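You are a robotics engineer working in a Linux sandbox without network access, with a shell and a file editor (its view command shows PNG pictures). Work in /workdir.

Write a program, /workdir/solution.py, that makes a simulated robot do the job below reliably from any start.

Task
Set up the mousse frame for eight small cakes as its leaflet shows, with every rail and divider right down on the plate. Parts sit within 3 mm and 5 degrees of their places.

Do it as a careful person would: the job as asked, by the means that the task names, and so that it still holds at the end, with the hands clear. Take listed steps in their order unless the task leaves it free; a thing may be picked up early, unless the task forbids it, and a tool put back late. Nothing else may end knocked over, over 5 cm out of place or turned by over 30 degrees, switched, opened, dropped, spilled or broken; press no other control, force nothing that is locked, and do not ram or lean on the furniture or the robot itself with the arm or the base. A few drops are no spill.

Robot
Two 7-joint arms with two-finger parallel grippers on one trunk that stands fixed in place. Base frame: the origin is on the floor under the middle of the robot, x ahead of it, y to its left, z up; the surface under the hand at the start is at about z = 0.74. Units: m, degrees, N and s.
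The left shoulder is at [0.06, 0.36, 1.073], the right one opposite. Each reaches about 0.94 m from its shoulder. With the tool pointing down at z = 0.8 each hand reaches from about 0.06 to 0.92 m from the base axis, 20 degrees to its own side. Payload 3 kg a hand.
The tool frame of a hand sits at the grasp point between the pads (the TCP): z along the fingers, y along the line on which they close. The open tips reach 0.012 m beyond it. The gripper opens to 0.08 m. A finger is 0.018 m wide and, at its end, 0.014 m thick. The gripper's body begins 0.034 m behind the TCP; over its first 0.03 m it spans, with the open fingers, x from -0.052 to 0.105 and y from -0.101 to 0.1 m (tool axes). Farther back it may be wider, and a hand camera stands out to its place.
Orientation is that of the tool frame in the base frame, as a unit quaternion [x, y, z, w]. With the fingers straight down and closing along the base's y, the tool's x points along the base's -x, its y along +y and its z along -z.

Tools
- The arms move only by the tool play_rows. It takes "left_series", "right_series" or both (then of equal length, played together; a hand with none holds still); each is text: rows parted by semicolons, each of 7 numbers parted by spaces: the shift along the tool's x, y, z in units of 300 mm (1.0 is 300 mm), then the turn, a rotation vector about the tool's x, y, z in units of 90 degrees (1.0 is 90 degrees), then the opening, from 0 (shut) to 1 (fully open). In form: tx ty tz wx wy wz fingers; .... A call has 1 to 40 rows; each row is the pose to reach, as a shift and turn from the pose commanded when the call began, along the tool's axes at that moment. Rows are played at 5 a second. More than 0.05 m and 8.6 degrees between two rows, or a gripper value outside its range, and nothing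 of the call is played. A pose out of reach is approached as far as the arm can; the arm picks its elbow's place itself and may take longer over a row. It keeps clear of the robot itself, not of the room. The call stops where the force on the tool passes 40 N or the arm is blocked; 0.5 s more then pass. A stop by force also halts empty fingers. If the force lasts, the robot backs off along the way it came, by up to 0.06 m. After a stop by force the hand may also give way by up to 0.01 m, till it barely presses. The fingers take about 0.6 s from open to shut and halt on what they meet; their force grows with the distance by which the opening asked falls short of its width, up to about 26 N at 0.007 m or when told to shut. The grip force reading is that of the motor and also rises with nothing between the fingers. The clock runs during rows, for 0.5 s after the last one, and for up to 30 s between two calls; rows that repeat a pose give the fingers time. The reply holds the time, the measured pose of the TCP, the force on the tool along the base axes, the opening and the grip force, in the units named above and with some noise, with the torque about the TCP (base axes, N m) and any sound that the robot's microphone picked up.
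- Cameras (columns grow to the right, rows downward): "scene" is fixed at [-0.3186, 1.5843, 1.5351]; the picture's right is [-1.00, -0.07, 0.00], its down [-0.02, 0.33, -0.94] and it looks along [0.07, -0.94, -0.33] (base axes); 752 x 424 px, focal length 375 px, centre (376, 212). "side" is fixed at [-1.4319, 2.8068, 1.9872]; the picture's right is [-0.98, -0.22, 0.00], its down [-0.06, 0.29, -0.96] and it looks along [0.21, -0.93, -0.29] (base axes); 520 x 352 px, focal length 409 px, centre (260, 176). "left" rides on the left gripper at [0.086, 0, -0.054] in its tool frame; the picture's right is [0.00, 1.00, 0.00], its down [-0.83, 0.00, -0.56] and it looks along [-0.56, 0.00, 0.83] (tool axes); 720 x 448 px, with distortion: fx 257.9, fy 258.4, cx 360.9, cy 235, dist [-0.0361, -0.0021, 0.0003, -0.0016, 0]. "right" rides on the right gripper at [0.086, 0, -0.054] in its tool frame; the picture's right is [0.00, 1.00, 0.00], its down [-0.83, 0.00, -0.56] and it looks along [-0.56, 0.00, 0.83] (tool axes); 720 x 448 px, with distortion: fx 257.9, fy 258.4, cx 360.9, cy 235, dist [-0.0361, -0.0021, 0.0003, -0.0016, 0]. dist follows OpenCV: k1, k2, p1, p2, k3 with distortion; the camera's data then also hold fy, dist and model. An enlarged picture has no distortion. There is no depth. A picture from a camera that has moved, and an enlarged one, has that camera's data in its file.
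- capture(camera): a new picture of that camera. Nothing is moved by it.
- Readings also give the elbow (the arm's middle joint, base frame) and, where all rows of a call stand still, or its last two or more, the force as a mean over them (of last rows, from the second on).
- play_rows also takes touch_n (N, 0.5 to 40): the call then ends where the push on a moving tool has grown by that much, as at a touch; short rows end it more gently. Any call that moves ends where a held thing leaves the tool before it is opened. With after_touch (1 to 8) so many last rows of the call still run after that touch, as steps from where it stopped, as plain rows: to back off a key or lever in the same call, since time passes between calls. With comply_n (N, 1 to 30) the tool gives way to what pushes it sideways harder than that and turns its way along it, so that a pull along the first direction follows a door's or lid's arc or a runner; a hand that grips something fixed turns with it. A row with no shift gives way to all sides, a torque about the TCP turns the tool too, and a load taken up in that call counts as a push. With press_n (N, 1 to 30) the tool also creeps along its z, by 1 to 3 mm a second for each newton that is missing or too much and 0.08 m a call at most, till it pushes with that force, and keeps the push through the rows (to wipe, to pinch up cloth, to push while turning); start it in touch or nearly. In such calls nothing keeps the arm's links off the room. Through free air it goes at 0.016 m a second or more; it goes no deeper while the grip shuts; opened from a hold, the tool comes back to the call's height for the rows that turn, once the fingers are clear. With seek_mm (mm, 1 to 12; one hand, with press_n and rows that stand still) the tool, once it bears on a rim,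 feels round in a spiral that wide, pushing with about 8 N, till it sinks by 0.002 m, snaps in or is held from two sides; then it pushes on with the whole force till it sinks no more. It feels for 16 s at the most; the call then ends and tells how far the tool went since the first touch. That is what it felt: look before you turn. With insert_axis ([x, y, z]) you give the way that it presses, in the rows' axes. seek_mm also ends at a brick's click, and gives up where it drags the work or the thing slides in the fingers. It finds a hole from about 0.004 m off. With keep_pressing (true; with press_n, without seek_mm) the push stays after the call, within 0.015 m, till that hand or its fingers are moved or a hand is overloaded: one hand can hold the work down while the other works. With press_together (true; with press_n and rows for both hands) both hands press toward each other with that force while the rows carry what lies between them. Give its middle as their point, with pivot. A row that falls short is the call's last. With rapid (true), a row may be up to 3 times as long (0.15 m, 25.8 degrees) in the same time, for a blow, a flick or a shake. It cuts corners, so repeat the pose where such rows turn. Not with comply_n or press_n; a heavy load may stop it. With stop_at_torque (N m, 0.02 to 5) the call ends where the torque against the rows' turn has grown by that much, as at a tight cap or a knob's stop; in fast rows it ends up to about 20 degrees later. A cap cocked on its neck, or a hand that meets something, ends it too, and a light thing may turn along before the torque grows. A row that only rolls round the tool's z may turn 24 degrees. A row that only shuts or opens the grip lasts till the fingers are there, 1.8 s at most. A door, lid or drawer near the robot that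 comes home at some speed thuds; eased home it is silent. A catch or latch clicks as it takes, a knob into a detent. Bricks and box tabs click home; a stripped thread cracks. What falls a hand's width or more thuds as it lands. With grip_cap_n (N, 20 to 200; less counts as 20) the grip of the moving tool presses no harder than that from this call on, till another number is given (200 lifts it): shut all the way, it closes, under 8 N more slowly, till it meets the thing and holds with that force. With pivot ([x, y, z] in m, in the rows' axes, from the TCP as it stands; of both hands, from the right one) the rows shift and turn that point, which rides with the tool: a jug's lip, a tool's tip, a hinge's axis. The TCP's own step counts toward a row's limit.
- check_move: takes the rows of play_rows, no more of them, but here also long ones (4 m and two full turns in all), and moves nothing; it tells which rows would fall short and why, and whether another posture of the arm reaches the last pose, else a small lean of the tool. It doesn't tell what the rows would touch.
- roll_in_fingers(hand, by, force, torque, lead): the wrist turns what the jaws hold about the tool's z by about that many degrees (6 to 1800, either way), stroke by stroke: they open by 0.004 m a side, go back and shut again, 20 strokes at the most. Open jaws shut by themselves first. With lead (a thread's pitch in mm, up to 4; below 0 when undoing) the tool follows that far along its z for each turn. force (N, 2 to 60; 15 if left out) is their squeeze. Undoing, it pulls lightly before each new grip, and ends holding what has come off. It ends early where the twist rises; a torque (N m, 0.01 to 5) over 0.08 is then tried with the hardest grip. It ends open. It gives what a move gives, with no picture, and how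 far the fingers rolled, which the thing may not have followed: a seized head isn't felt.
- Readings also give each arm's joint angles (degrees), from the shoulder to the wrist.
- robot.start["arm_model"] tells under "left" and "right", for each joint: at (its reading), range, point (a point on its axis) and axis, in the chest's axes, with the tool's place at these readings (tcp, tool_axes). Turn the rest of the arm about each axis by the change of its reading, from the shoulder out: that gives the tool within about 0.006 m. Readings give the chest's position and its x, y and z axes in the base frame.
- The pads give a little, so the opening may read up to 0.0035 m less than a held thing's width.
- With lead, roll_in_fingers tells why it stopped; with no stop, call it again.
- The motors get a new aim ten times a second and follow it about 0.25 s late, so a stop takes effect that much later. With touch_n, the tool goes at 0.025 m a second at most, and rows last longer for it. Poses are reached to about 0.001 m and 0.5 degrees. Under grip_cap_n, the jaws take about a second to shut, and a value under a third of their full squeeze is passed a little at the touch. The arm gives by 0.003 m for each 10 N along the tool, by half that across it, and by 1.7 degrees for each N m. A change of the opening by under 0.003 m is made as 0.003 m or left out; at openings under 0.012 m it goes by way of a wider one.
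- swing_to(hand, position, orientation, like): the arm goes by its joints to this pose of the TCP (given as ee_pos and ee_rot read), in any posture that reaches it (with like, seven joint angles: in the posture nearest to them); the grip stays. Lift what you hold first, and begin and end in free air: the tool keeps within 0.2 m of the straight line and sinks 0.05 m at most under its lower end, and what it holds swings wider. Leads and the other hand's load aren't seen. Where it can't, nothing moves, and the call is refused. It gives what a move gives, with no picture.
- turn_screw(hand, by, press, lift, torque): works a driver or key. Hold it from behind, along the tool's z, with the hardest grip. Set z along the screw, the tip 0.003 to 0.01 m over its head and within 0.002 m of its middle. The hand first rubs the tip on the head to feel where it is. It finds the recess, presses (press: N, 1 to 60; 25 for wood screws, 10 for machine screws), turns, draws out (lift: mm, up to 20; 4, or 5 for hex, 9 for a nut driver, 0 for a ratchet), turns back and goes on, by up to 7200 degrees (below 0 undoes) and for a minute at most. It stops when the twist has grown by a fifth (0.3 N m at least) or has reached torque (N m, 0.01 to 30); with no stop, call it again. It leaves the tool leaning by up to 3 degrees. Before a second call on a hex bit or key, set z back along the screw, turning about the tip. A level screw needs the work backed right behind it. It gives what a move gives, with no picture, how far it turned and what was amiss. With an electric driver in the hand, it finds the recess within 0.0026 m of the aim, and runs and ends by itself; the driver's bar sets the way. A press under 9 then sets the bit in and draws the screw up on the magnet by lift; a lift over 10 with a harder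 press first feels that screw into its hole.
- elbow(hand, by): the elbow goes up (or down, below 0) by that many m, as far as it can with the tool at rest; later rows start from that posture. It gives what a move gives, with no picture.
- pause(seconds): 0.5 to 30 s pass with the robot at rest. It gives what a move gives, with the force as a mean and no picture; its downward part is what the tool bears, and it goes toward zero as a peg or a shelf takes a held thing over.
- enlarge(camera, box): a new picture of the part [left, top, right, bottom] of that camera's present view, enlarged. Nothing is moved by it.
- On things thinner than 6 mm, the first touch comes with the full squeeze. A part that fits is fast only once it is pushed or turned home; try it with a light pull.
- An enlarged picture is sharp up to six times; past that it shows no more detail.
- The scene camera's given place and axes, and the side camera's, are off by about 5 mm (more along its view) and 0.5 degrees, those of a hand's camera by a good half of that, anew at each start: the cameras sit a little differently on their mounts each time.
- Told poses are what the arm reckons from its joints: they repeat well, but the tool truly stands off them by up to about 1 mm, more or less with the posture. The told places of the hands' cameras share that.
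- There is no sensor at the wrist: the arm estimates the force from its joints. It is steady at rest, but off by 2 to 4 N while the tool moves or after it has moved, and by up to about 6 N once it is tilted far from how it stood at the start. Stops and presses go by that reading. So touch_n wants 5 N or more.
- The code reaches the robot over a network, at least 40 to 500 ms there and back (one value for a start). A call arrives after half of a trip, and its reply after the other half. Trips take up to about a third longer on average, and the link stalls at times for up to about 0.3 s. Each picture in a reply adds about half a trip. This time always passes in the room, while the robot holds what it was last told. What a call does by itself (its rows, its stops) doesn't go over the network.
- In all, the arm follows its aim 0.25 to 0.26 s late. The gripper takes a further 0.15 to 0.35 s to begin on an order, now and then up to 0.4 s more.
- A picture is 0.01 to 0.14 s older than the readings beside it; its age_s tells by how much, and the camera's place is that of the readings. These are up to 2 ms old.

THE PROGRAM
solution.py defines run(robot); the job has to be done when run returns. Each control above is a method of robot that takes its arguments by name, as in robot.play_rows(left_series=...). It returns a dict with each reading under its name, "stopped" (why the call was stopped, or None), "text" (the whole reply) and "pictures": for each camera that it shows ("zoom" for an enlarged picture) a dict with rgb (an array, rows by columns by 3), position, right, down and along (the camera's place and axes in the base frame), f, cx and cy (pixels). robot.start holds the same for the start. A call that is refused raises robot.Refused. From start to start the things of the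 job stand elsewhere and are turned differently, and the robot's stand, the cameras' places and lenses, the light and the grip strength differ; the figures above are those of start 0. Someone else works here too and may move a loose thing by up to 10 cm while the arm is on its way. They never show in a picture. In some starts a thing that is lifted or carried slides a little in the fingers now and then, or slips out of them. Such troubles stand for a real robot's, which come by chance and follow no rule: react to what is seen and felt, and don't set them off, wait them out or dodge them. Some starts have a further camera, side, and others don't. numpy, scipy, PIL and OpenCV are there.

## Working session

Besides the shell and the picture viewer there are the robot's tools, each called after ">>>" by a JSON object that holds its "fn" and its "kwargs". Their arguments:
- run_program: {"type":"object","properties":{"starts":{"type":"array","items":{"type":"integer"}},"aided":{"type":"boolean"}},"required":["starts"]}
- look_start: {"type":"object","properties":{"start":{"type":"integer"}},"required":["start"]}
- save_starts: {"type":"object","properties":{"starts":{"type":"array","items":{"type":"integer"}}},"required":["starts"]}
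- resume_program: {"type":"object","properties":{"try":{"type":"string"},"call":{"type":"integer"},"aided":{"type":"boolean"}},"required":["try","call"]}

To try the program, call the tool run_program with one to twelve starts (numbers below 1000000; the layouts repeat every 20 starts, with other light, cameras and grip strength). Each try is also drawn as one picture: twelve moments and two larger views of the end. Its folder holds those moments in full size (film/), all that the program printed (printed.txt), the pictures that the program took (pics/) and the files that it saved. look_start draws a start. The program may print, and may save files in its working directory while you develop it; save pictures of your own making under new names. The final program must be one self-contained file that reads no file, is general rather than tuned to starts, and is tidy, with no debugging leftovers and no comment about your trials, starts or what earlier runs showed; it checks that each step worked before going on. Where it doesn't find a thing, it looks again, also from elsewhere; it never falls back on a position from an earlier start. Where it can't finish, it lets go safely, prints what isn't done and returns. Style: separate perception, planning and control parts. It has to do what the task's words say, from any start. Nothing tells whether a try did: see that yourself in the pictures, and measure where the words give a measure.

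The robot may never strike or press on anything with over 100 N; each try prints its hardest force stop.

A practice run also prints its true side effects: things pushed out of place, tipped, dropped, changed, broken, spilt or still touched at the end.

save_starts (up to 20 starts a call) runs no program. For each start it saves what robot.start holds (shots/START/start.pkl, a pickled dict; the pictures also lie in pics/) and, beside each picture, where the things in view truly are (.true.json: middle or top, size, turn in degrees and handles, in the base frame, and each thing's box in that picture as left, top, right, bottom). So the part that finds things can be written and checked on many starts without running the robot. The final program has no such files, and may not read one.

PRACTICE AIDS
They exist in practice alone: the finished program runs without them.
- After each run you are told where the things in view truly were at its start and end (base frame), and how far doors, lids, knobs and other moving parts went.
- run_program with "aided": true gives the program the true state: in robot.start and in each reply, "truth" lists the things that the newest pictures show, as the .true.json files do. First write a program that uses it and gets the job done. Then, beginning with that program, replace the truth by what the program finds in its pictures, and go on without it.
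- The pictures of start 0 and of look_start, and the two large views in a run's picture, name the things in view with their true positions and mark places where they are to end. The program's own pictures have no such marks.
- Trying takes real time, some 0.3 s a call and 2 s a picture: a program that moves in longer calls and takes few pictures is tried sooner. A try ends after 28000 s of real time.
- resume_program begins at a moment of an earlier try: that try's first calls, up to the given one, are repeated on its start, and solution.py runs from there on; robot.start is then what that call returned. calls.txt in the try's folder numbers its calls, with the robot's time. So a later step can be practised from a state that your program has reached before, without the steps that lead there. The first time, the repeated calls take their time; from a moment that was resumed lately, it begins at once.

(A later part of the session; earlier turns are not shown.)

```bash
cd /workdir/dev; cat src/5_planning.py
```

```text
# ----------------------------------------------------------------------------
# Planning
# ----------------------------------------------------------------------------

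OPEN = 80 * MM
SLIT = 16 * MM
TIP = 12 * MM
GRIP_DEPTH = 18 * MM
CARRY_GAP = 25 * MM
HANDS_APART = 58 * MM
DOWN = turn(y=np.pi)
SQUARE = 16 * DEG
LETTING_GO = np.concatenate([hand_boxes(4 * MM), hand_boxes(SLIT + 4 * MM)])
ENTRY = {RAIL: 20 * MM, DIVIDER: 40 * MM}
RACK_ENTRY = 12 * MM

# ends holds the poses in which the hand has room to set the part into its seat.
Grip = collections.namedtuple("Grip", "pose opening by_faces cost ends", defaults=(0, ()))


class Seat:
    """The place of a part on the plate; step counts the leaflet's steps."""

    def __init__(self, step, name, kind, offset):
        self.step, self.name, self.kind = step, name, kind
        self.local = turn(z=0 if kind is RAIL else np.pi / 2) @ shift(0, offset * MM, 29 * MM)


SEATS = [Seat(step, name, kind, offset) for step, (name, kind, offsets) in enumerate([
    ("middle rail", RAIL, [0]), ("outer rail", RAIL, [-52, 52]), ("middle divider", DIVIDER, [0]),
    ("inner divider", DIVIDER, [-48, 48]), ("outer divider", DIVIDER, [-96, 96])])
    for offset in offsets]


def seats_in_order(scene):
    """The leaflet's steps; of a pair, the seat farther from the rack comes first."""
    def distance(seat):
        return norm((scene.plate.pose @ seat.local - scene.racks[seat.kind].pose)[:3, 3])

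    return sorted(SEATS, key=lambda seat: (seat.step, -distance(seat)))


def seating(part, seat_pose):
    """How high a part's higher end is over its seat, and whether it is in its slots."""
    off = inv(seat_pose) @ same_way(part.pose, seat_pose)
    ends = carried(off, np.outer([-1, 1], X) * part.kind.half)
    in_slots = (off[2, 2] > 0.96 and off[2, 3] < ENTRY[part.kind] - 4 * MM
                and abs(off[0, 3]) < 4 * MM and np.abs(ends[:, 1]).max() < 3.5 * MM)
    return ends[:, 2].max(), in_slots


def is_seated(part, seat_pose):
    height, in_slots = seating(part, seat_pose)
    return in_slots and height < 1.8 * MM and alike(part.pose, seat_pose, 2.6 * MM, 4.6 * DEG)


def is_over(part, place):
    return alike(part.pose, shift(z=part.pose[2, 3] - place[2, 3]) @ place, 8 * MM, 4 * DEG)


def is_held_upright(part):
    return abs(part.local[1, 1]) > np.cos(SQUARE) and part.local[2, 2] < -0.5


def is_held_square(part):
    return np.abs(part.local[1, 1:3]).max() > np.cos(SQUARE)


def is_in_the_way(part, kind, place):
    way_down = [shift(z=height) @ place for height in (0, 0.03, 0.06)]
    return clearance(along_path(way_down, kind.shape.boxes), part.boxes) < 2 * MM


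def seats_to_clear(part, filled):
    """If set parts hem a loose one in: the seats of the last step done, nearest first."""
    gaps = {seat: clearance(part.boxes, other.boxes) for seat, other in filled.items()}
    if min(gaps.values(), default=np.inf) > 25 * MM:
        return []
    last_step = max(seat.step for seat in filled)
    return sorted((seat for seat in filled if seat.step == last_step), key=gaps.get)


def heading_of(tool, sign):
    """Where a hand's camera faces, counted within the wrist's range on that side."""
    upright = tool @ DOWN
    heading = np.arctan2(upright[1, 0] - upright[0, 1], upright[0, 0] + upright[1, 1])
    middle = -60 * DEG * sign
    return middle + wrapped(heading - middle)


def strain(tool, sign):
    """How far a pose is from the wrist's easiest heading."""
    return abs(heading_of(tool, sign) + 25 * DEG * sign)


def sweep(start, corners, sign, step, angle=8 * DEG):
    """Poses along straight legs, turning the way round that the wrist allows."""
    poses = []
    for a, b in zip([start, *corners], corners):
        headings = np.array([heading_of(a, sign), heading_of(b, sign)])
        tilt_a, tilt_b = turn(z=-headings[0]) @ a, turn(z=-headings[1]) @ b
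        tilting = step_of(inv(tilt_a) @ tilt_b)[3:]
        way = b[:3, 3] - a[:3, 3]
        count = int(max(norm(way) / step, (np.ptp(headings) + norm(tilting)) / angle)) + 1
        for share in np.arange(1, count + 1) / count:
            pose = turn(z=headings @ [1 - share, share]) @ tilt_a @ turn(*tilting * share)
            pose[:3, 3] = a[:3, 3] + way * share
            poses.append(pose)
    return poses


def raised(pose, height):
    return shift(z=max(0.0, height - pose[2, 3])) @ pose


def along_path(poses, boxes):
    return (np.array(poses)[:, None] @ boxes).reshape(-1, 4, 4)


def plan_route(start, goal, sign, boxes, obstacles):
    """The corners of the lowest way to the goal that keeps clear, or None."""
    needed = min(15 * MM, clearance(along_path([start, goal], boxes), obstacles) - 2 * MM)
    for height in (0, 0.87, 0.92, 0.98, 1.06, 1.14):
        corners = [raised(start, height), raised(goal, height), goal]
        if clearance(along_path(sweep(start, corners, sign, 0.015), boxes), obstacles) >= needed:
            return corners
    return None


def waiting_pose(sign, table, busy):
    """Where an idle hand waits: on its own side, farther out and up as the other comes over."""
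    beyond = np.clip(max(pose[1, 3] * sign for pose in busy) - 0.1, 0, 0.25)
    return shift(0.45, (0.4 + beyond) * sign, table + 0.32 + 0.4 * beyond) @ DOWN


def is_among_strangers(tool, scene):
    """Whether a hand would be low over a part of the table where other work may stand."""
    if not scene.stands():
        return False
    (low, high), (least, most) = scene.work_area(), extent(tool @ hand_boxes(OPEN))
    return least[2] < scene.table + 0.23 and max(low[1] - least[1], most[1] - high[1]) > 0.22


def viewpoint(camera, target, heading, elevation, distance):
    """The tool pose that shows a point in the part of the picture free of the fingers."""
    sight = turn(z=heading * DEG) @ turn(y=elevation * DEG)
    camera_lean = np.arctan2(-camera.mount[0, 2], camera.mount[2, 2])
    tool = sight @ turn(y=camera_lean - 98 * DEG) @ DOWN
    tool[:3, 3] = target - distance * sight[:3, 0] - tool[:3, :3] @ camera.mount[:3, 3]
    return tool


def watch_points(camera, sign, seat_pose, plate_pose):
    """Poses from which an idle hand sees the face of a part over its seat."""
    target = plate_pose[:3, 3] + Z * 0.06

    def slant(heading):
        return abs(np.sin(-sign * heading * DEG - yaw_of(seat_pose)))

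    headings = sorted(range(30, 106, 15), key=lambda h: abs(h - 75) / 150 - min(slant(h), 0.8))
    return [viewpoint(camera, target, -sign * heading, 33, distance)
            for distance in (0.42, 0.48) for heading in headings[:4]]


def grip_is_clear(grip, width, part, obstacles, margin):
    """Whether the fingers get round a part, and enclose nothing else as they shut to its width."""
    approach = [grip.pose @ shift(z=-back * MM) for back in (0, 15, 30, 50)]
    hand = along_path(approach, hand_boxes(grip.opening))
    return (clearance(hand, obstacles) >= margin and clearance(hand, part.boxes) >= MM
            and clearance(grip.pose @ hand_boxes(width), obstacles) >= -0.5 * MM)


def face_grips(part, obstacles):
    """Ways to take a standing or leaning part by its faces, from its middle outwards."""
    pose = part.pose if part.pose[2, 2] > 0 else part.pose @ turn(x=np.pi)
    lean = np.arctan2(pose[2, 1], pose[2, 2])
    if abs(lean) > 58 * DEG:
        return
    shares = sorted(np.arange(-8, 9) / 10, key=abs)
    tilts = {np.clip(lean, -limit * DEG, limit * DEG) for limit in (0, 12, 24, 34)}
    askews = [tilt - lean for tilt in (tilts if abs(lean) > 5 * DEG else [0])
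              if abs(tilt - lean) < 32 * DEG]
    for share, depth, askew in itertools.product(shares, (GRIP_DEPTH, 11 * MM, 4 * MM, 0), askews):
        straddled = depth + TIP
        middle = pose @ shift(share * part.kind.half, 0, 20 * MM - straddled / 2) @ turn(x=askew)
        for opening, half_turn in itertools.product((SLIT, 12 * MM), (0, np.pi)):
            tool = middle @ turn(z=half_turn) @ DOWN @ shift(z=straddled / 2 - TIP)
            cost = 8 * abs(share) + 5 * abs(askew) - (depth + opening) / (7 * MM)
            grip = Grip(tool, opening + straddled * abs(np.tan(askew)), True, cost)
            if grip_is_clear(grip, 4 * MM, part, obstacles, 1.5 * MM):
                yield grip


def edge_grips(part, obstacles):
    """Ways to pinch a lying part across its width, leaving room for the other hand."""
    pose = part.pose @ turn(x=-np.sign(part.pose[2, 1]) * np.pi / 2)
    lean = np.arctan2(pose[2, 1], pose[2, 2])
    if abs(lean) > 50 * DEG:
        return
    offsets = [offset * MM for offset in (58, 68, 36, 24, 80, 13, 0)
               if offset * MM < part.kind.half - 8 * MM]
    eases = (0, 0.3, 0.6, 1) if abs(lean) > 8 * DEG else [0]
    askews = [ease * lean for ease in eases if abs(ease * lean) < 36 * DEG]
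    for (rank, offset), side, askew, half_turn in itertools.product(
            enumerate(offsets), (-1, 1), askews, (0, np.pi)):
        middle = pose @ shift(x=side * offset) @ turn(x=-askew) @ turn(z=half_turn) @ DOWN
        low_edge = 20 * MM * abs(np.sin(askew))
        for bite, opening in itertools.product((9, 6, 4, 2.5), (50, 45)):
            tool = middle @ shift(z=(bite - 2) * MM + low_edge - TIP)
            cost = 0.7 * rank + 3 * abs(askew) + 5 * (abs(askew) > SQUARE) - 0.4 * bite
            grip = Grip(tool, opening * MM * np.cos(askew), False, cost)
            if grip_is_clear(grip, 40 * MM * np.cos(askew), part, obstacles, 0.3 * MM):
                yield grip
                break


def with_ends(grips, part, place, obstacles):
    """Those of the grips with which the hand has room to set the part into a place."""
    entered = shift(z=ENTRY[part.kind] - 8 * MM) @ place
    for grip in grips:
        local = centred_in_fingers(inv(grip.pose) @ part.pose, True)
        tools = [entered @ turn(z=half_turn) @ inv(local) for half_turn in (0, np.pi)]
        ends = [tool for tool in tools if clearance(tool @ LETTING_GO, obstacles) > 2 * MM]
        if ends:
            yield grip._replace(ends=ends)


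def grip_choices(part, seat, scene):
    """Lists of grips: by the faces with room at the seat, by the faces at all, by the edges."""
    obstacles, place = scene.boxes(but=[part]), scene.plate.pose @ seat.local
    if part.kind is seat.kind and part.pose[2, 2] > 0:
        yield first(40, with_ends(face_grips(part, obstacles), part, place, obstacles))
    if part.holder is None:
        yield first(40, face_grips(part, obstacles))
        yield list(edge_grips(part, obstacles))


def awkwardness(grip, part, sign):
    """Counts a strained wrist, and a grip from which the hand-over or setting would be hard."""
    backwards = not grip.by_faces and (grip.pose[:3, 1] @ part.pose[:3, 2]) * sign > 0
    twisted = min((strain(end, sign) for end in grip.ends), default=0) > 100 * DEG
    return grip.cost + strain(grip.pose, sign) ** 2 + 6 * backwards + 3 * twisted


def centred_in_fingers(local, by_faces):
    """A part's pose in the tool frame once the pads have shut; a very askew pinch stays so."""
    squeezed = local[:3, 1 if by_faces else 2]
    axis = np.cross(squeezed, Y * np.sign(squeezed[1]))
    askew = np.arcsin(norm(axis))
    squared = turn(*unit(axis) * askew * (by_faces or askew < SQUARE)) @ local
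    squared[1, 3] = 0
    return squared


def handover_poses(part, scene):
    """Poses for the hand that holds a part, which turn its top edge to the other hand."""
    sign, near_edge = part.holder.sign, scene.work_area()[0][0]
    lean = np.pi / 2 if part.local[2, 2] > 0.5 else np.pi / 4
    places = [shift(x, y, scene.table + 0.2) @ turn(x=lean * sign)
              for x in (0.45, 0.52, 0.38, 0.58) if x > near_edge + 0.04 for y in (0, 0.08, -0.08)]
    tools = [place @ turn(z=half_turn) @ inv(part.local)
             for place in places for half_turn in (0, np.pi)]
    return sorted((tool for tool in tools if tool[1, 2] * sign < 0),
                  key=lambda tool: round(strain(tool, sign)))


def taking_grip(part, sign):
    """The grip on a part that the other hand holds, as near its middle as there is room."""
    held_at = inv(part.local)[0, 3]
    offset = np.copysign(max(0.0, HANDS_APART - abs(held_at)), -held_at)
    pose = part.pose @ shift(offset, 0, 20 * MM - GRIP_DEPTH)
    tools = [pose @ turn(z=half_turn) @ DOWN for half_turn in (0, np.pi)]
    return Grip(min(tools, key=lambda tool: strain(tool, sign)), 26 * MM, True)


def pressing_poses(part, seat_pose):
    """Poses that put one shut fingertip on a seated part, towards the end that is now higher."""
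    high_end = np.copysign(72 if part.kind is RAIL else 30, same_way(part.pose, seat_pose)[2, 0])
    spot = seat_pose @ shift(high_end * MM, 0, 20 * MM + TIP)
    return [spot @ turn(z=half_turn) @ DOWN @ shift(y=6 * MM) for half_turn in (0, np.pi)]


def drags(part, scene):
    """Ways to slide a part to where it can be gripped: the fingertips' pose, and the shift.

    Those that nudge another thing a little come last.
    """
    obstacles, fingers = scene.boxes(but=[part]), hand_boxes(0)
    length = part.kind.half / MM - 8
    core = part.pose @ box((-length, length), (-2, 2), (-12, 12))[None]
    whole, core = shift(z=2.5 * MM) @ part.boxes, shift(z=2.5 * MM) @ core
    at_rest = min(0.0, clearance(whole, obstacles))
    top_edge = [20 * MM * np.sign(part.pose[2, 2])] * bool(abs(part.pose[2, 2]) > 0.7)
    spots = [levelled(part.pose @ shift(share * part.kind.half, 0, height))
             for height in top_edge + [0] for share in (0, -0.3, 0.3, -0.6, 0.6)]
    touches = [spot @ turn(z=angle * DEG) @ DOWN for spot in spots for angle in (90, -90, 0, 180)]
    touches = [shift(z=rise_to_clear(tool @ fingers, part.boxes, 0)) @ tool for tool in touches]
    for body, way in itertools.product((whole, core), ways_to_slide(part, scene)):
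        path = np.array([shift(*way * share) for share in np.linspace(0, 1, 9)])
        if (clearance(along_path(path, body), obstacles) > at_rest - 0.5 * MM
                and can_be_gripped(come_to_rest(part, path[-1] @ part.pose, scene), obstacles)):
            yield from ((touch, way) for touch in touches
                        if clearance(along_path(path @ touch, fingers), obstacles) > 1.5 * MM)


def ways_to_slide(part, scene):
    """Shifts for a part, short ones first, that don't take it far towards the table's edges."""
    (low, high), middle = scene.work_area(), part.pose[:2, 3]

    def strays(way):
        before, after = (max(0, *(low - at), *(at - high)) for at in (middle, middle + way[:2]))
        return after - before

    ways = [turn(z=yaw_of(part.pose) + angle * DEG)[:3, 0] * distance
            for distance in (0.03, 0.055, 0.08) for angle in (90, -90, 45, -45, 135, -135, 0, 180)]
    return sorted((way for way in ways if strays(way) < 0.035), key=lambda way: strays(way) > 0.01)


def come_to_rest(part, pose, scene):
    """The part as it would be after sliding to a pose: flat on the table if there is room."""
    flat = shift(z=scene.table + 2 * MM - pose[2, 3]) @ levelled(pose) @ turn(x=np.pi / 2)
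    has_room = clearance(flat @ part.shape.boxes, scene.boxes(but=[part])[1:]) > 0
    return Thing(part.shape, flat if has_room else pose, kind=part.kind)


def can_be_gripped(part, obstacles):
    return any(itertools.chain(edge_grips(part, obstacles), face_grips(part, obstacles)))


def rise_to_clear(boxes, obstacles, margin):
    """How far some boxes have to rise to keep a margin from the obstacles."""
    for height in np.arange(0, 60, 0.5) * MM:
        if clearance(shift(z=height) @ boxes, obstacles, 5 * MM) > margin:
            break
    return height


def release_height(tool, obstacles):
    """How far over a pose the fingers have to stay to open without touching anything."""
    return rise_to_clear(tool @ LETTING_GO, obstacles, 1.5 * MM)


def has_room(tool, obstacles, entry):
    """Whether a hand can let go of a part after it has gone some way into its slots."""
    return release_height(tool, obstacles) <= entry - 6 * MM


def free_slots(scene, part):
    rack = scene.racks[part.kind]
    others = scene.boxes(but=[part, rack])[1:]
    return [rack.pose @ slot for slot in part.kind.in_rack
            if clearance(rack.pose @ slot @ part.shape.boxes, others) > 20 * MM]


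def table_places(scene, part):
    """Poses of the hand, fingers down, in which its part touches a free spot of the table."""
    others, (low, high) = scene.boxes(but=[part])[1:], scene.work_area()
    boxes = np.concatenate([hand_boxes(part.holder.gap + 20 * MM), part.local @ part.shape.boxes])
    height = scene.table - lowest(DOWN @ boxes)
    spots = sorted(itertools.product(*map(np.arange, low + [0.04, 0], high, (0.02, 0.02))),
                   key=lambda spot: norm(spot - scene.plate.pose[:2, 3]) + max(0, 0.4 - spot[0]))
    for room, spot, yaw in itertools.product((25 * MM, 10 * MM), spots, (0, 30, -30, 90, -90)):
        tool = shift(*spot, height) @ turn(z=yaw * DEG) @ DOWN @ shift(x=-part.local[0, 3])
        if clearance(tool @ boxes, others) > room:
            yield tool
```

```bash
cd /workdir/dev; cat src/6_control.py
```

```text
# ----------------------------------------------------------------------------
# Control: one arm, and both arms among the things
# ----------------------------------------------------------------------------

GRIP_FORCE = 20
FULL_GRIP = 200
TOUCH_FORCE = 8
PRESS_FORCE = 14
EMPTY_GAP = 1.5 * MM


class Setback(Exception):
    """A step didn't work; the job takes stock and tries again."""


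class Unfinished(Exception):
    """The job can't go on."""


class Arm:
    """One arm with its gripper and camera. pose is as measured, aim as commanded."""

    def __init__(self, robot, side):
        self.robot, self.side = robot, side
        self.sign = 1 if side == "left" else -1
        self._read(robot.start)
        self.aim, self.opening, self.easy_joints = self.pose, OPEN, self.joints
        self.camera = Camera(robot.start["pictures"][side], self.pose)

    def _read(self, reply):
        self.pose = shift(*reply[self.side + "_ee_pos"])
        self.pose[:3, :3] = Rotation.from_quat(reply[self.side + "_ee_rot"]).as_matrix()
        self.gap = reply[self.side + "_finger_gap"]
        self.joints = list(reply[self.side + "_joint angles"])

    def _series(self, poses):
        rows = [[*step_of(inv(self.aim) @ pose) / np.repeat([0.3, 90 * DEG], 3),
                 self.opening / OPEN] for pose in poses]
        text = "; ".join(" ".join(f"{value:.5f}" for value in row) for row in rows)
        return {self.side + "_series": text}

    @property
    def boxes(self):
        return self.pose @ hand_boxes(self.gap)

    @property
    def twist(self):
        """How far the upper arm or the forearm is rolled towards the ends of the joints."""
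        return max(abs(self.joints[2]), abs(self.joints[4]) - 60) * DEG

    def swing(self, goal):
        """Goes to a pose by the joints, ending in an easy posture, if there is a way."""
        with contextlib.suppress(self.robot.Refused):
            self._read(self.robot.swing_to(
                hand=self.side, position=goal[:3, 3].tolist(), like=self.easy_joints,
                orientation=Rotation.from_matrix(goal[:3, :3]).as_quat().tolist()))
            self.aim = self.pose

    def shortfall(self, *corners):
        """Why the arm can't follow a way; empty if it can."""
        poses = sweep(self.aim, corners, self.sign, 0.15, 25 * DEG)
        return self.robot.check_move(**self._series(poses))["text"].partition("fall short")[2]

    def play(self, poses, **options):
        """Runs through the poses. Gives the reason if the arm was stopped."""
        for done in range(0, len(poses), 20):
            rows = poses[done:done + 20]
            reply = self.robot.play_rows(**self._series(rows), **options)
            self._read(reply)
            miss = step_of(inv(rows[-1]) @ self.pose)
            if reply["stopped"] or (np.abs(miss) > spread_of(4, 4, 4, 2, 2, 2)).any():
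                self.aim = self.pose
                return reply["stopped"] or "it fell short"
            # The reckoned aim is drawn towards the readings only after moves in free air.
            self.aim = rows[-1] @ pose_of(0.3 * miss * (len(rows) > 1 and not options))
        return None

    def move(self, *corners, step=0.04, **options):
        return self.play(sweep(self.aim, corners, self.sign, step), **options)

    def feel(self, goal, force=TOUCH_FORCE):
        """Creeps towards a pose until it touches something."""
        self.move(goal, step=1.5 * MM, touch_n=force)

    def set_fingers(self, opening, **options):
        self.opening = opening
        self.play([self.aim], **options)

    def picture(self, around=None):
        """A picture, enlarged round some points if they are given."""
        if around is None:
            picture = self.robot.capture(camera=self.side)["pictures"][self.side]
            self.pose = camera_pose(picture) @ inv(self.camera.mount)
            return picture
        lens = self.robot.start["pictures"][self.side]
        height, width = lens["rgb"].shape[:2]
        seen = carried(inv(self.pose @ self.camera.mount), around)
        pixels = seen[:, :2] / seen[:, 2:] * lens["f"] + [lens["cx"], lens["cy"]]
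        corners = np.clip([pixels.min(0) - 8, pixels.max(0) + 8], 0, [width, height])
        reply = self.robot.enlarge(camera=self.side, box=[int(v) for v in corners.ravel()])
        return reply["pictures"]["zoom"]


class Hands:
    """The motions of the job, each checked by what the arms and fingers feel."""

    def __init__(self, robot, scene):
        self.scene = scene
        self.left, self.right = Arm(robot, "left"), Arm(robot, "right")

    def other(self, arm):
        return self.right if arm is self.left else self.left

    def arms_for(self, part):
        """Both arms, first the one on the part's side of the plate."""
        beside = part.pose[1, 3] - np.clip(self.scene.plate.pose[1, 3], -0.1, 0.1)
        on_left = beside > 0 if abs(beside) > 0.1 else part.kind is RAIL
        return (self.left, self.right) if on_left else (self.right, self.left)

    def held_part(self):
        return next((part for part in self.scene.parts if isinstance(part.holder, Arm)), None)

    def outline(self, arm, opening):
        """The boxes of a hand and of what it holds, in its tool frame."""
        held = [part.local @ part.shape.boxes for part in self.scene.held_by(arm)]
        return np.concatenate([hand_boxes(max(arm.gap, opening)), *held])

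    def obstacles(self, arm):
        return self.scene.boxes(but=self.scene.held_by(arm))

    def check_grip(self, arm, stopped=None):
        """After a slip, the fingers shut anew: the part may still be between them."""
        for part in self.scene.held_by(arm):
            if "left the tool" in (stopped or "") and arm.gap >= EMPTY_GAP:
                arm.set_fingers(0)
            if arm.gap < EMPTY_GAP:
                part.lose()
                raise Setback(f"the {part.kind.name} slipped out of the fingers")

    def move(self, arm, *corners, step=0.025):
        """A move through free air, on which nothing may be met or lost."""
        stopped = arm.move(*corners, step=step)
        self.check_grip(arm, stopped)
        if stopped:
            raise Setback(f"the {arm.side} arm was stopped on its way")

    def travel(self, arm, goal, opening=0.0, room=-np.inf):
        """Goes to a pose that has some room round it, by a clear way. Tells whether it could."""
        boxes, obstacles = self.outline(arm, opening), self.obstacles(arm)
        if clearance(goal @ boxes, obstacles) < room:
            return False
        if arm.twist > 40 * DEG:
            self.park(arm)
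        corners = plan_route(arm.aim, goal, arm.sign, boxes, obstacles)
        if corners is None:
            return False
        other, shortfall = self.other(arm), arm.shortfall(*corners)
        path = along_path(sweep(arm.aim, corners, arm.sign, 0.03), boxes)
        crowded = "other arm" in shortfall if shortfall else clearance(path, other.boxes) < 0.03
        if (crowded or goal[1, 3] * other.sign > 0.2) and not self.scene.held_by(other):
            self.park(other, goal)
            shortfall = shortfall and arm.shortfall(*corners)
        if shortfall or clearance(path, other.boxes) < 0.01:
            return False
        arm.opening = opening
        self.move(arm, *corners, step=0.03 if self.scene.held_by(arm) else 0.045)
        return True

    def park(self, arm, *busy):
        """Takes a hand away from the other and its goal; if it is hemmed in, that gives way."""
        other = self.other(arm)
        if not self.go_and_wait(arm, *busy) and not self.scene.held_by(other):
            self.go_and_wait(other)
            self.go_and_wait(arm, *busy)

    def go_and_wait(self, arm, *busy):
        """Goes to where an idle hand waits, and eases the arm. Tells whether it got there."""
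        table, stopped = self.scene.table, None
        goal = waiting_pose(arm.sign, table, [self.other(arm).pose, *busy])
        if not alike(arm.aim, goal, 0.02):
            stopped = arm.move(raised(arm.aim, table + 0.24), goal, step=0.045)
        if (stopped or arm.twist > 15 * DEG) and arm.pose[2, 3] > table + 0.16:
            arm.swing(goal)
        self.check_grip(arm, stopped)
        return alike(arm.aim, goal, 0.02)

    def withdraw(self, arm):
        self.move(arm, raised(arm.aim, self.scene.table + 0.14))

    def close_on(self, arm, part, grip):
        """From just over a grip: goes down, shuts the fingers and lifts the part."""
        arm.opening = grip.opening
        self.move(arm, grip.pose @ shift(z=-0.034))
        if grip.by_faces:
            arm.move(grip.pose, step=0.01, touch_n=TOUCH_FORCE)
        elif not arm.move(grip.pose @ shift(z=-6 * MM), step=0.01, touch_n=TOUCH_FORCE):
            arm.feel(grip.pose @ shift(z=6 * MM))
        arrived = (inv(arm.pose) @ grip.pose)[2, 3] < (6 * MM if grip.by_faces else 2.5 * MM)
        if arrived:
            arm.set_fingers(0, grip_cap_n=GRIP_FORCE if grip.by_faces else FULL_GRIP)
        least, most = (EMPTY_GAP, 7 * MM) if grip.by_faces else (30 * MM, 42 * MM)
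        if not (arrived and least < arm.gap < most):
            arm.set_fingers(grip.opening)
            arm.move(arm.aim @ shift(z=-0.06))
            part.lose()
            raise Setback(f"the fingers missed the {part.kind.name}")
        part.put(arm, part.pose)
        part.local = centred_in_fingers(part.local, grip.by_faces)
        self.lift(part)

    def lift(self, part):
        """Raises a held part straight up until it is over everything on the table."""
        rise = self.scene.table + FRAME_TOP + CARRY_GAP - lowest(part.boxes)
        if rise > 5 * MM:
            self.move(part.holder, shift(z=rise) @ part.holder.aim, step=0.02)

    def take_over(self, taker, part, grip):
        """Grips a part that the other hand holds; that hand then lets go and leaves."""
        giver = part.holder
        taker.opening = grip.opening
        self.move(taker, grip.pose @ shift(z=-0.04))
        if not taker.move(grip.pose, step=0.01, touch_n=TOUCH_FORCE):
            taker.set_fingers(0, grip_cap_n=GRIP_FORCE)
        if not EMPTY_GAP < taker.gap < 7 * MM:
            taker.set_fingers(grip.opening)
            taker.move(grip.pose @ shift(z=-0.1))
            self.move(giver, giver.aim)
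            raise Setback(f"the fingers missed the {part.kind.name}")
        part.put(taker, part.pose)
        part.local = centred_in_fingers(part.local, True)
        giver.set_fingers(giver.gap + 20 * MM)
        giver.move(giver.aim @ shift(z=-0.1))
        self.park(giver)

    def carry(self, part, place, entry):
        """Brings a held part over a place, turned so that the hand has room to set it down.

        entry is the height over its place at which the part meets the slots.
        """
        arm, obstacles = part.holder, self.obstacles(part.holder)
        lift = shift(z=self.scene.table + FRAME_TOP + CARRY_GAP + 20 * MM - place[2, 3])
        tools = [place @ turn(z=half_turn) @ inv(part.local) for half_turn in (0, np.pi)]
        tools.sort(key=lambda tool: strain(tool, arm.sign) + 300 * release_height(tool, obstacles))
        return any(has_room(tool, obstacles, entry) and self.travel(arm, lift @ tool, room=2 * MM)
                   for tool in tools)

    def let_down(self, part, place, entry):
        """Lowers a part as far as the fingers can follow, and lets go if it went in."""
        arm = part.holder
        goal = same_way(place, part.pose) @ inv(part.local)
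        if not has_room(goal, self.obstacles(arm), entry):
            return False
        release = release_height(goal, self.obstacles(arm))
        start = shift(z=entry + 4 * MM) @ goal
        self.move(arm, start, step=0.015)
        stopped = arm.move(shift(z=release + 0.5 * MM) @ goal, step=0.006, touch_n=TOUCH_FORCE)
        self.check_grip(arm, stopped)
        if arm.pose[2, 3] > goal[2, 3] + entry - 4 * MM:
            self.move(arm, shift(z=0.025) @ start, step=0.02)
            return False
        self.let_go(part, place)
        return True

    def let_go(self, part, place):
        """Opens in two stages, so that the fingers still guide a part that slides home."""
        arm = part.holder
        arm.set_fingers(6.5 * MM if arm.gap < 7 * MM else arm.gap + 3 * MM)
        arm.set_fingers(arm.opening + 13 * MM)
        part.put(None, place)
        self.withdraw(arm)

    def press(self, part, seat_pose):
        """Pushes the higher end of a part down with a fingertip. Gives the arm that did."""
        height = seating(part, seat_pose)[0]
        for arm in self.arms_for(part):
            for tool in sorted(pressing_poses(part, seat_pose), key=lambda t: strain(t, arm.sign)):
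                if self.travel(arm, shift(z=height + 0.03) @ tool, room=2 * MM):
                    self.move(arm, shift(z=height + 6 * MM) @ tool)
                    arm.feel(shift(z=-4 * MM) @ tool, PRESS_FORCE)
                    self.withdraw(arm)
                    return arm
        raise Setback(f"the {part.kind.name} can't be reached to press it down")

    def drag(self, part):
        """Slides a hemmed-in part to more room under the fingertips. Tells whether it could."""
        for touch, way in first(16, drags(part, self.scene)):
            for arm in self.arms_for(part):
                if strain(touch, arm.sign) < 100 * DEG and self.travel(arm, shift(z=0.05) @ touch):
                    self.move(arm, shift(z=8 * MM) @ touch)
                    arm.feel(shift(z=-4 * MM) @ touch)
                    shares = np.linspace(-0.3, 1, 20).clip(0, 1)
                    arm.play([shift(*way * share) @ arm.aim for share in shares],
                             press_n=TOUCH_FORCE)
                    part.lose()
                    arm.move(raised(arm.aim, self.scene.table + 0.14))
                    arm.aim = arm.pose
                    return True
        return False

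    def put_back(self, part):
        """Stands a held part in a free slot of its rack. Tells whether it could."""
        for slot in free_slots(self.scene, part):
            if self.carry(part, slot, RACK_ENTRY) and self.let_down(part, slot, RACK_ENTRY):
                part.put(self.scene.racks[part.kind], slot)
                return True
        return False

    def put_on_table(self, part):
        """Lowers a held part, as it hangs, onto a free spot of the table and lets go."""
        arm = part.holder
        for tool in first(12, table_places(self.scene, part)):
            if self.travel(arm, shift(z=0.08) @ tool):
                self.move(arm, shift(z=0.015) @ tool)
                arm.feel(shift(z=1.5 * MM) @ tool)
                self.let_go(part, part.pose)
                return True
        return False
```

```bash
cd /workdir/dev; cat src/7_lookout.py src/8_job.py
```

```text
# ----------------------------------------------------------------------------
# Looking about with the hands' cameras
# ----------------------------------------------------------------------------

class Lookout:
    """Takes the cameras to where they see what is wanted, and updates the scene."""

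    def __init__(self, hands, scene):
        self.hands, self.scene = hands, scene

    def look(self, arm, around=None):
        picture = arm.picture(around)
        return View(picture, arm.camera, [*self.hands.left.boxes, *self.hands.right.boxes])

    def go_to_one_of(self, arm, poses):
        return any(self.hands.travel(arm, pose, OPEN, room=0.025)
                   for pose in poses if not is_among_strangers(pose, self.scene))

    def views_of(self, arm, target, stations):
        """A view from each station: aim to the side, heading, elevation and distance."""
        for aside, heading, elevation, distance in stations:
            poses = [viewpoint(arm.camera, target + Y * aside, heading * share, elevation - lower,
                               distance + farther)
                     for share, lower, farther in ((1, 0, 0), (0.7, 10, 0.02), (0.4, 20, 0.06))]
            if self.go_to_one_of(arm, poses):
                yield self.look(arm)

    def views_round(self, arm, target, distance, heading=0):
        """Views of a place from both sides and from above; the last comes first."""
        heading -= 12 * arm.sign
        stations = [(0, heading + 48, 58, distance), (0, heading - 48, 58, distance),
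                    (0, heading, 82, distance)]
        return list(self.views_of(arm, target, stations))[::-1]

    def overviews(self, arm):
        """Views over the table, beginning on the arm's own side."""
        for x, y in ((0.5, 0.2), (0.42, 0.0), (0.64, 0.16), (0.42, 0.36), (0.6, -0.1)):
            target = np.array([x, y * arm.sign, self.scene.table])
            yield from self.views_of(arm, target, [(0, 0, 86, 0.39)])

    def seek(self, arm, stand):
        """Looks over the table, with any empty hand, until the plate or a rack is found."""
        for seeker in (arm, self.hands.other(arm)):
            for view in () if self.scene.held_by(seeker) else self.overviews(seeker):
                if self.scene.update_stand(stand, [view]):
                    return
        raise Unfinished(f"the {'plate' if stand is self.scene.plate else 'rack'} can't be found")

    def calibrate(self, arm, views):
        """Views the plate from several sides to learn how the camera sits on the hand."""
        scene, sign = self.scene, arm.sign
        stations = [(0.1 * sign, 0, 84, 0.24), (0, -70 * sign, 62, 0.21),
                    (-0.1 * sign, 0, 84, 0.24), (0, 45 * sign, 62, 0.21), (0, 0, 48, 0.21)]
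        for _ in range(3):
            views = [*views, *self.views_of(arm, scene.plate.pose[:3, 3], stations)]
            sightings = [(view, scene.find_stand(scene.plate, [view], tilt=1)) for view in views]
            sightings = [sighting for sighting in sightings if sighting[1] is not None]
            if len(sightings) >= 4:
                pose, disagreement = calibrate(*zip(*sightings))
                if disagreement < 5:
                    scene.plate.put(None, pose)
                    scene.table = pose[2, 3]
                    return
                arm.camera.correction = np.eye(4)
            self.seek(arm, scene.plate)
            views = []
        raise Unfinished(f"the {arm.side} camera's views of the plate don't agree")

    def survey(self):
        """Finds the plate, the racks and the leaflets, and calibrates both cameras."""
        scene, left, right = self.scene, self.hands.left, self.hands.right
        views = {arm: first(1, self.overviews(arm)) for arm in (left, right)}
        if not any(scene.update_stand(scene.plate, seen) for seen in views.values()):
            self.seek(left, scene.plate)
        scene.update_leaflets(views[left] + views[right])
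        for arm, kind in ((right, DIVIDER), (left, RAIL)):
            if not scene.update_stand(scene.racks[kind], views[arm]):
                self.seek(arm, scene.racks[kind])
        for arm, kind in ((right, DIVIDER), (left, RAIL)):
            self.calibrate(arm, views[arm])
            scene.update_stand(scene.racks[kind], views[arm])

    def views_of_seat(self, arm, seat):
        """The working hand's view and an enlarged one from the side, tied by the plate."""
        scene, watcher = self.scene, self.hands.other(arm)
        for _ in range(3):
            plate = scene.plate.pose
            poses = watch_points(watcher.camera, watcher.sign, plate @ seat.local, plate)
            there = any(norm(pose[:3, 3] - watcher.pose[:3, 3]) < 0.015 for pose in poses)
            if not (there or self.go_to_one_of(watcher, poses)):
                raise Setback("there is no free place to watch from")
            own = self.look(arm)
            if not scene.update_plate([own]):
                break
            if alike(scene.plate.pose, plate, 0.02):
                space = list(itertools.product((-0.135, 0.135), (-0.08, 0.08), (0, 0.12)))
                side = self.look(watcher, carried(scene.plate.pose, np.array(space)))
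                scene.tie(side)
                return [own, side]
        if not scene.update_plate([self.look(watcher)]):
            self.seek(watcher, scene.plate)
        raise Setback("the plate was not where it had been")

    def confirm(self, arm, part):
        """From just over a part, makes sure that it is still there."""
        scene, rack, before = self.scene, part.holder, part.pose
        views = [self.look(arm)]
        if rack is None:
            if not scene.is_there(part, views):
                part.lose()
                raise Setback(f"the {part.kind.name} was not where it had been")
            return
        if not scene.update_stand(rack, views):
            self.seek(arm, rack)
        elif alike(part.pose, before, 12 * MM):
            scene.update_part(part, views, spread_of(2, 1, 0.3, 1, 0.1, 0.4))
            return
        raise Setback("the rack was not where it had been")

    def find_again(self, part):
        """Looks from three sides for a loose part: round its last place, then everywhere."""
        last = np.append(part.pose[:2, 3], self.scene.table + 0.02)
        near_arm, far_arm = self.hands.arms_for(part)
        rounds = [(near_arm, last + [0, y, 0], distance, heading) for y, distance, heading
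                  in ((0, 0.22, 0), (0, 0.3, 15), (0.12, 0.3, 0), (-0.12, 0.3, 15))]
        rounds += [(far_arm, last + [x, 0, 0], 0.24, -15) for x in (-0.1, 0.1)]
        spots = [np.array([x, y, last[2]])
                 for x in (0.38, 0.56) for y in (-0.36, -0.12, 0.12, 0.36)]
        rounds += [(self.hands.left if spot[1] > 0 else self.hands.right, spot, 0.26, 0)
                   for spot in sorted(spots, key=lambda spot: norm(spot - last))]
        for arm, centre, distance, heading in rounds:
            views = self.views_round(arm, centre, distance, heading)
            if len(views) >= 2:
                self.scene.take_stock(views)
                if self.scene.update_loose(part, views, centre, distance):
                    return
        raise Unfinished(f"a {part.kind.name} that got away can't be found")


# ----------------------------------------------------------------------------
# The job
# ----------------------------------------------------------------------------

STEPS_PER_SEAT = 24


class Job:
    """Fills the seats one by one, always taking the step that the scene calls for."""

    def __init__(self, robot):
        self.scene = Scene()
        self.hands = Hands(robot, self.scene)
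        self.lookout = Lookout(self.hands, self.scene)
        self.setbacks = (Setback, robot.Refused)
        self.filled = {}
        self.pressed = set()
        self.steps = collections.Counter()
        self.attempts = []

    def pose_of(self, seat):
        return self.scene.plate.pose @ seat.local

    def open_seats(self):
        return [seat for seat in seats_in_order(self.scene) if seat not in self.filled]

    def pick_up(self, part, seat):
        """Tries the possible grips on a part. Tells whether one was in reach."""
        hands = self.hands
        for grips in grip_choices(part, seat, self.scene):
            options = [(2 * order + awkwardness(grip, part, arm.sign), arm, grip)
                       for order, arm in enumerate(hands.arms_for(part)) for grip in grips]
            for _, arm, grip in sorted(options, key=lambda option: option[0])[:20]:
                on_part = inv(part.pose) @ grip.pose
                if hands.travel(arm, grip.pose @ shift(z=-0.05), max(grip.opening, SLIT)):
                    self.lookout.confirm(arm, part)
                    if not arm.shortfall(grip.pose):
                        hands.close_on(arm, part, grip._replace(pose=part.pose @ on_part))
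                        self.pressed.discard(part)
                        return True
        return False

    def hand_over(self, part):
        """Passes a part that isn't held upright to the other hand, which takes its top edge."""
        hands, giver = self.hands, part.holder
        taker = hands.other(giver)
        hands.park(taker)
        if not any(hands.travel(giver, pose, room=0.04)
                   for pose in handover_poses(part, self.scene)):
            return False
        if not hands.travel(taker, taking_grip(part, taker.sign).pose @ shift(z=-0.1), OPEN):
            return False
        if not self.scene.update_held(part, [self.lookout.look(arm) for arm in (taker, giver)]):
            hands.move(giver, giver.aim)
            return False
        grip = taking_grip(part, taker.sign)
        if taker.shortfall(grip.pose @ shift(z=-0.04), grip.pose):
            return False
        hands.take_over(taker, part, grip)
        return True

    def insert(self, part, seat):
        """Sets a held part into a seat, aiming a little to either side if it catches."""
        hands, arm, entry = self.hands, part.holder, ENTRY[part.kind]
        asides = [aside * MM for aside in (0, 0.8, -0.8, 1.6, -1.6)]
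        for _ in range(8):
            if not asides or not hands.carry(part, self.pose_of(seat), entry):
                break
            if not self.scene.update_held(part, self.lookout.views_of_seat(arm, seat)):
                hands.move(arm, arm.aim)
            elif is_over(part, self.pose_of(seat)):
                place = self.pose_of(seat) @ shift(x=asides.pop(0))
                if hands.let_down(part, place, entry):
                    self.make_sure(arm, part, seat)
                    return True
        return False

    def make_sure(self, arm, part, seat):
        """Checks that a part is right down in its seat, and presses it if it isn't."""
        for presses_left in (2, 1, 0):
            views = self.lookout.views_of_seat(arm, seat)
            if not self.scene.update_set(part, views, self.pose_of(seat)):
                break
            if is_seated(part, self.pose_of(seat)):
                part.put(self.scene.plate, part.pose)
                self.filled[seat] = part
                return
            if not (presses_left and seating(part, self.pose_of(seat))[1]):
                break
            self.pressed.add(part)
            arm = self.hands.press(part, self.pose_of(seat))
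        part.lose()
        raise Setback(f"the {seat.name} isn't down in its place")

    def set_down(self, part, seat):
        """Takes a held part on to its seat; failing that, puts it down to be gripped anew."""
        self.hands.lift(part)
        if not is_held_upright(part):
            done = is_held_square(part) and self.hand_over(part)
        else:
            done = part.kind is seat.kind and self.insert(part, seat) or self.hands.put_back(part)
        if not (done or self.hands.put_on_table(part)):
            raise Setback(f"there is no place to put the {part.kind.name}")

    def recover(self, part, seat):
        """Deals with a loose part, by other means if it stays put. Tells whether it could."""
        self.lookout.find_again(part)
        in_its_slots = part.kind is seat.kind and seating(part, self.pose_of(seat))[1]
        if in_its_slots and part not in self.pressed:
            self.pressed.add(part)
            self.make_sure(self.hands.press(part, self.pose_of(seat)), part, seat)
            return True
        remedies = {"grip": lambda: self.pick_up(part, seat),
                    "drag": lambda: self.hands.drag(part),
                    "make room": lambda: self.make_room(part)}
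        tried_here = [name for name, pose in self.attempts if alike(pose, part.pose)]
        for name in sorted(remedies, key=lambda name: tried_here.count(name) // 2):
            self.attempts.append((name, part.pose))
            if remedies[name]():
                return True
        return False

    def make_room(self, loose):
        """Undoes the last step, to free a part that fell into the frame. Tells whether it could."""
        for seat in seats_to_clear(loose, self.filled):
            part = self.filled[seat]
            try:
                if self.pick_up(part, seat):
                    return self.hands.put_back(part) or self.hands.put_on_table(part)
            finally:
                if part.holder is not self.scene.plate:
                    del self.filled[seat]
        return False

    def advance(self, seat):
        """One step towards filling a seat: a held part comes first, then a loose one."""
        scene, held = self.scene, self.hands.held_part()
        if held is not None:
            self.set_down(held, seat)
        elif not any(self.recover(part, seat) for part in scene.held_by(None)):
            if any(is_in_the_way(part, seat.kind, self.pose_of(seat))
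                   for part in scene.held_by(None)):
                raise Setback("a part that can't be moved lies in the way")
            racked = sorted(scene.held_by(scene.racks[seat.kind]),
                            key=lambda part: norm(part.pose[:3, 3] - scene.plate.pose[:3, 3]))
            if not any(self.pick_up(part, seat) for part in racked):
                raise Setback(f"no {seat.kind.name} can be gripped")

    def fill(self):
        """Works at the first open seat, step by step, until none is left."""
        while self.open_seats():
            seat = self.open_seats()[0]
            self.steps[seat] += 1
            if self.steps[seat] > STEPS_PER_SEAT:
                raise Unfinished(f"the {seat.name} couldn't be set")
            try:
                self.advance(seat)
            except self.setbacks as setback:
                print(f"{seat.name}: {setback}")

    def inspect(self):
        """Looks the whole frame over, and presses any part that isn't seen right down."""
        scene = self.scene
        arm = self.hands.left if scene.plate.pose[1, 3] > 0.05 else self.hands.right
        views = self.lookout.views_round(arm, scene.plate.pose[:3, 3] + Z * 0.02, 0.22)
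        if not scene.update_plate(views):
            self.lookout.seek(arm, scene.plate)
            raise Setback("the plate was not where it had been")
        doubtful = [seat for seat, part in self.filled.items()
                    if not (scene.update_set(part, views, self.pose_of(seat))
                            and is_seated(part, self.pose_of(seat)))]
        for seat in doubtful:
            self.hands.press(self.filled[seat], self.pose_of(seat))
        if doubtful:
            raise Setback(f"the {doubtful[0].name} isn't seen right down on the plate")

    def persist(self, step, tries=3):
        """Repeats a step until it goes through without a setback."""
        for _ in range(tries):
            try:
                return step()
            except self.setbacks as setback:
                reason = str(setback)
                print(f"{step.__name__}: {reason}")
        raise Unfinished(reason)

    def work(self):
        self.persist(self.lookout.survey)
        self.fill()
        self.persist(self.inspect)

    def leave(self):
        """Puts down whatever is held and takes both hands clear of the work."""
        hands, part = self.hands, self.hands.held_part()
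        if part is not None and not (is_held_upright(part) and hands.put_back(part)):
            hands.put_on_table(part)
        hands.park(hands.left)
        hands.park(hands.right)


def run(robot):
    job = Job(robot)
    try:
        job.work()
        print("The frame is set up.")
    except Unfinished as reason:
        missing = ", ".join(seat.name for seat in SEATS if seat not in job.filled)
        print(f"Not done, because {reason}. Left undone: {missing or 'the last check'}.")
    finally:
        with contextlib.suppress(Unfinished):
            job.persist(job.leave)
```

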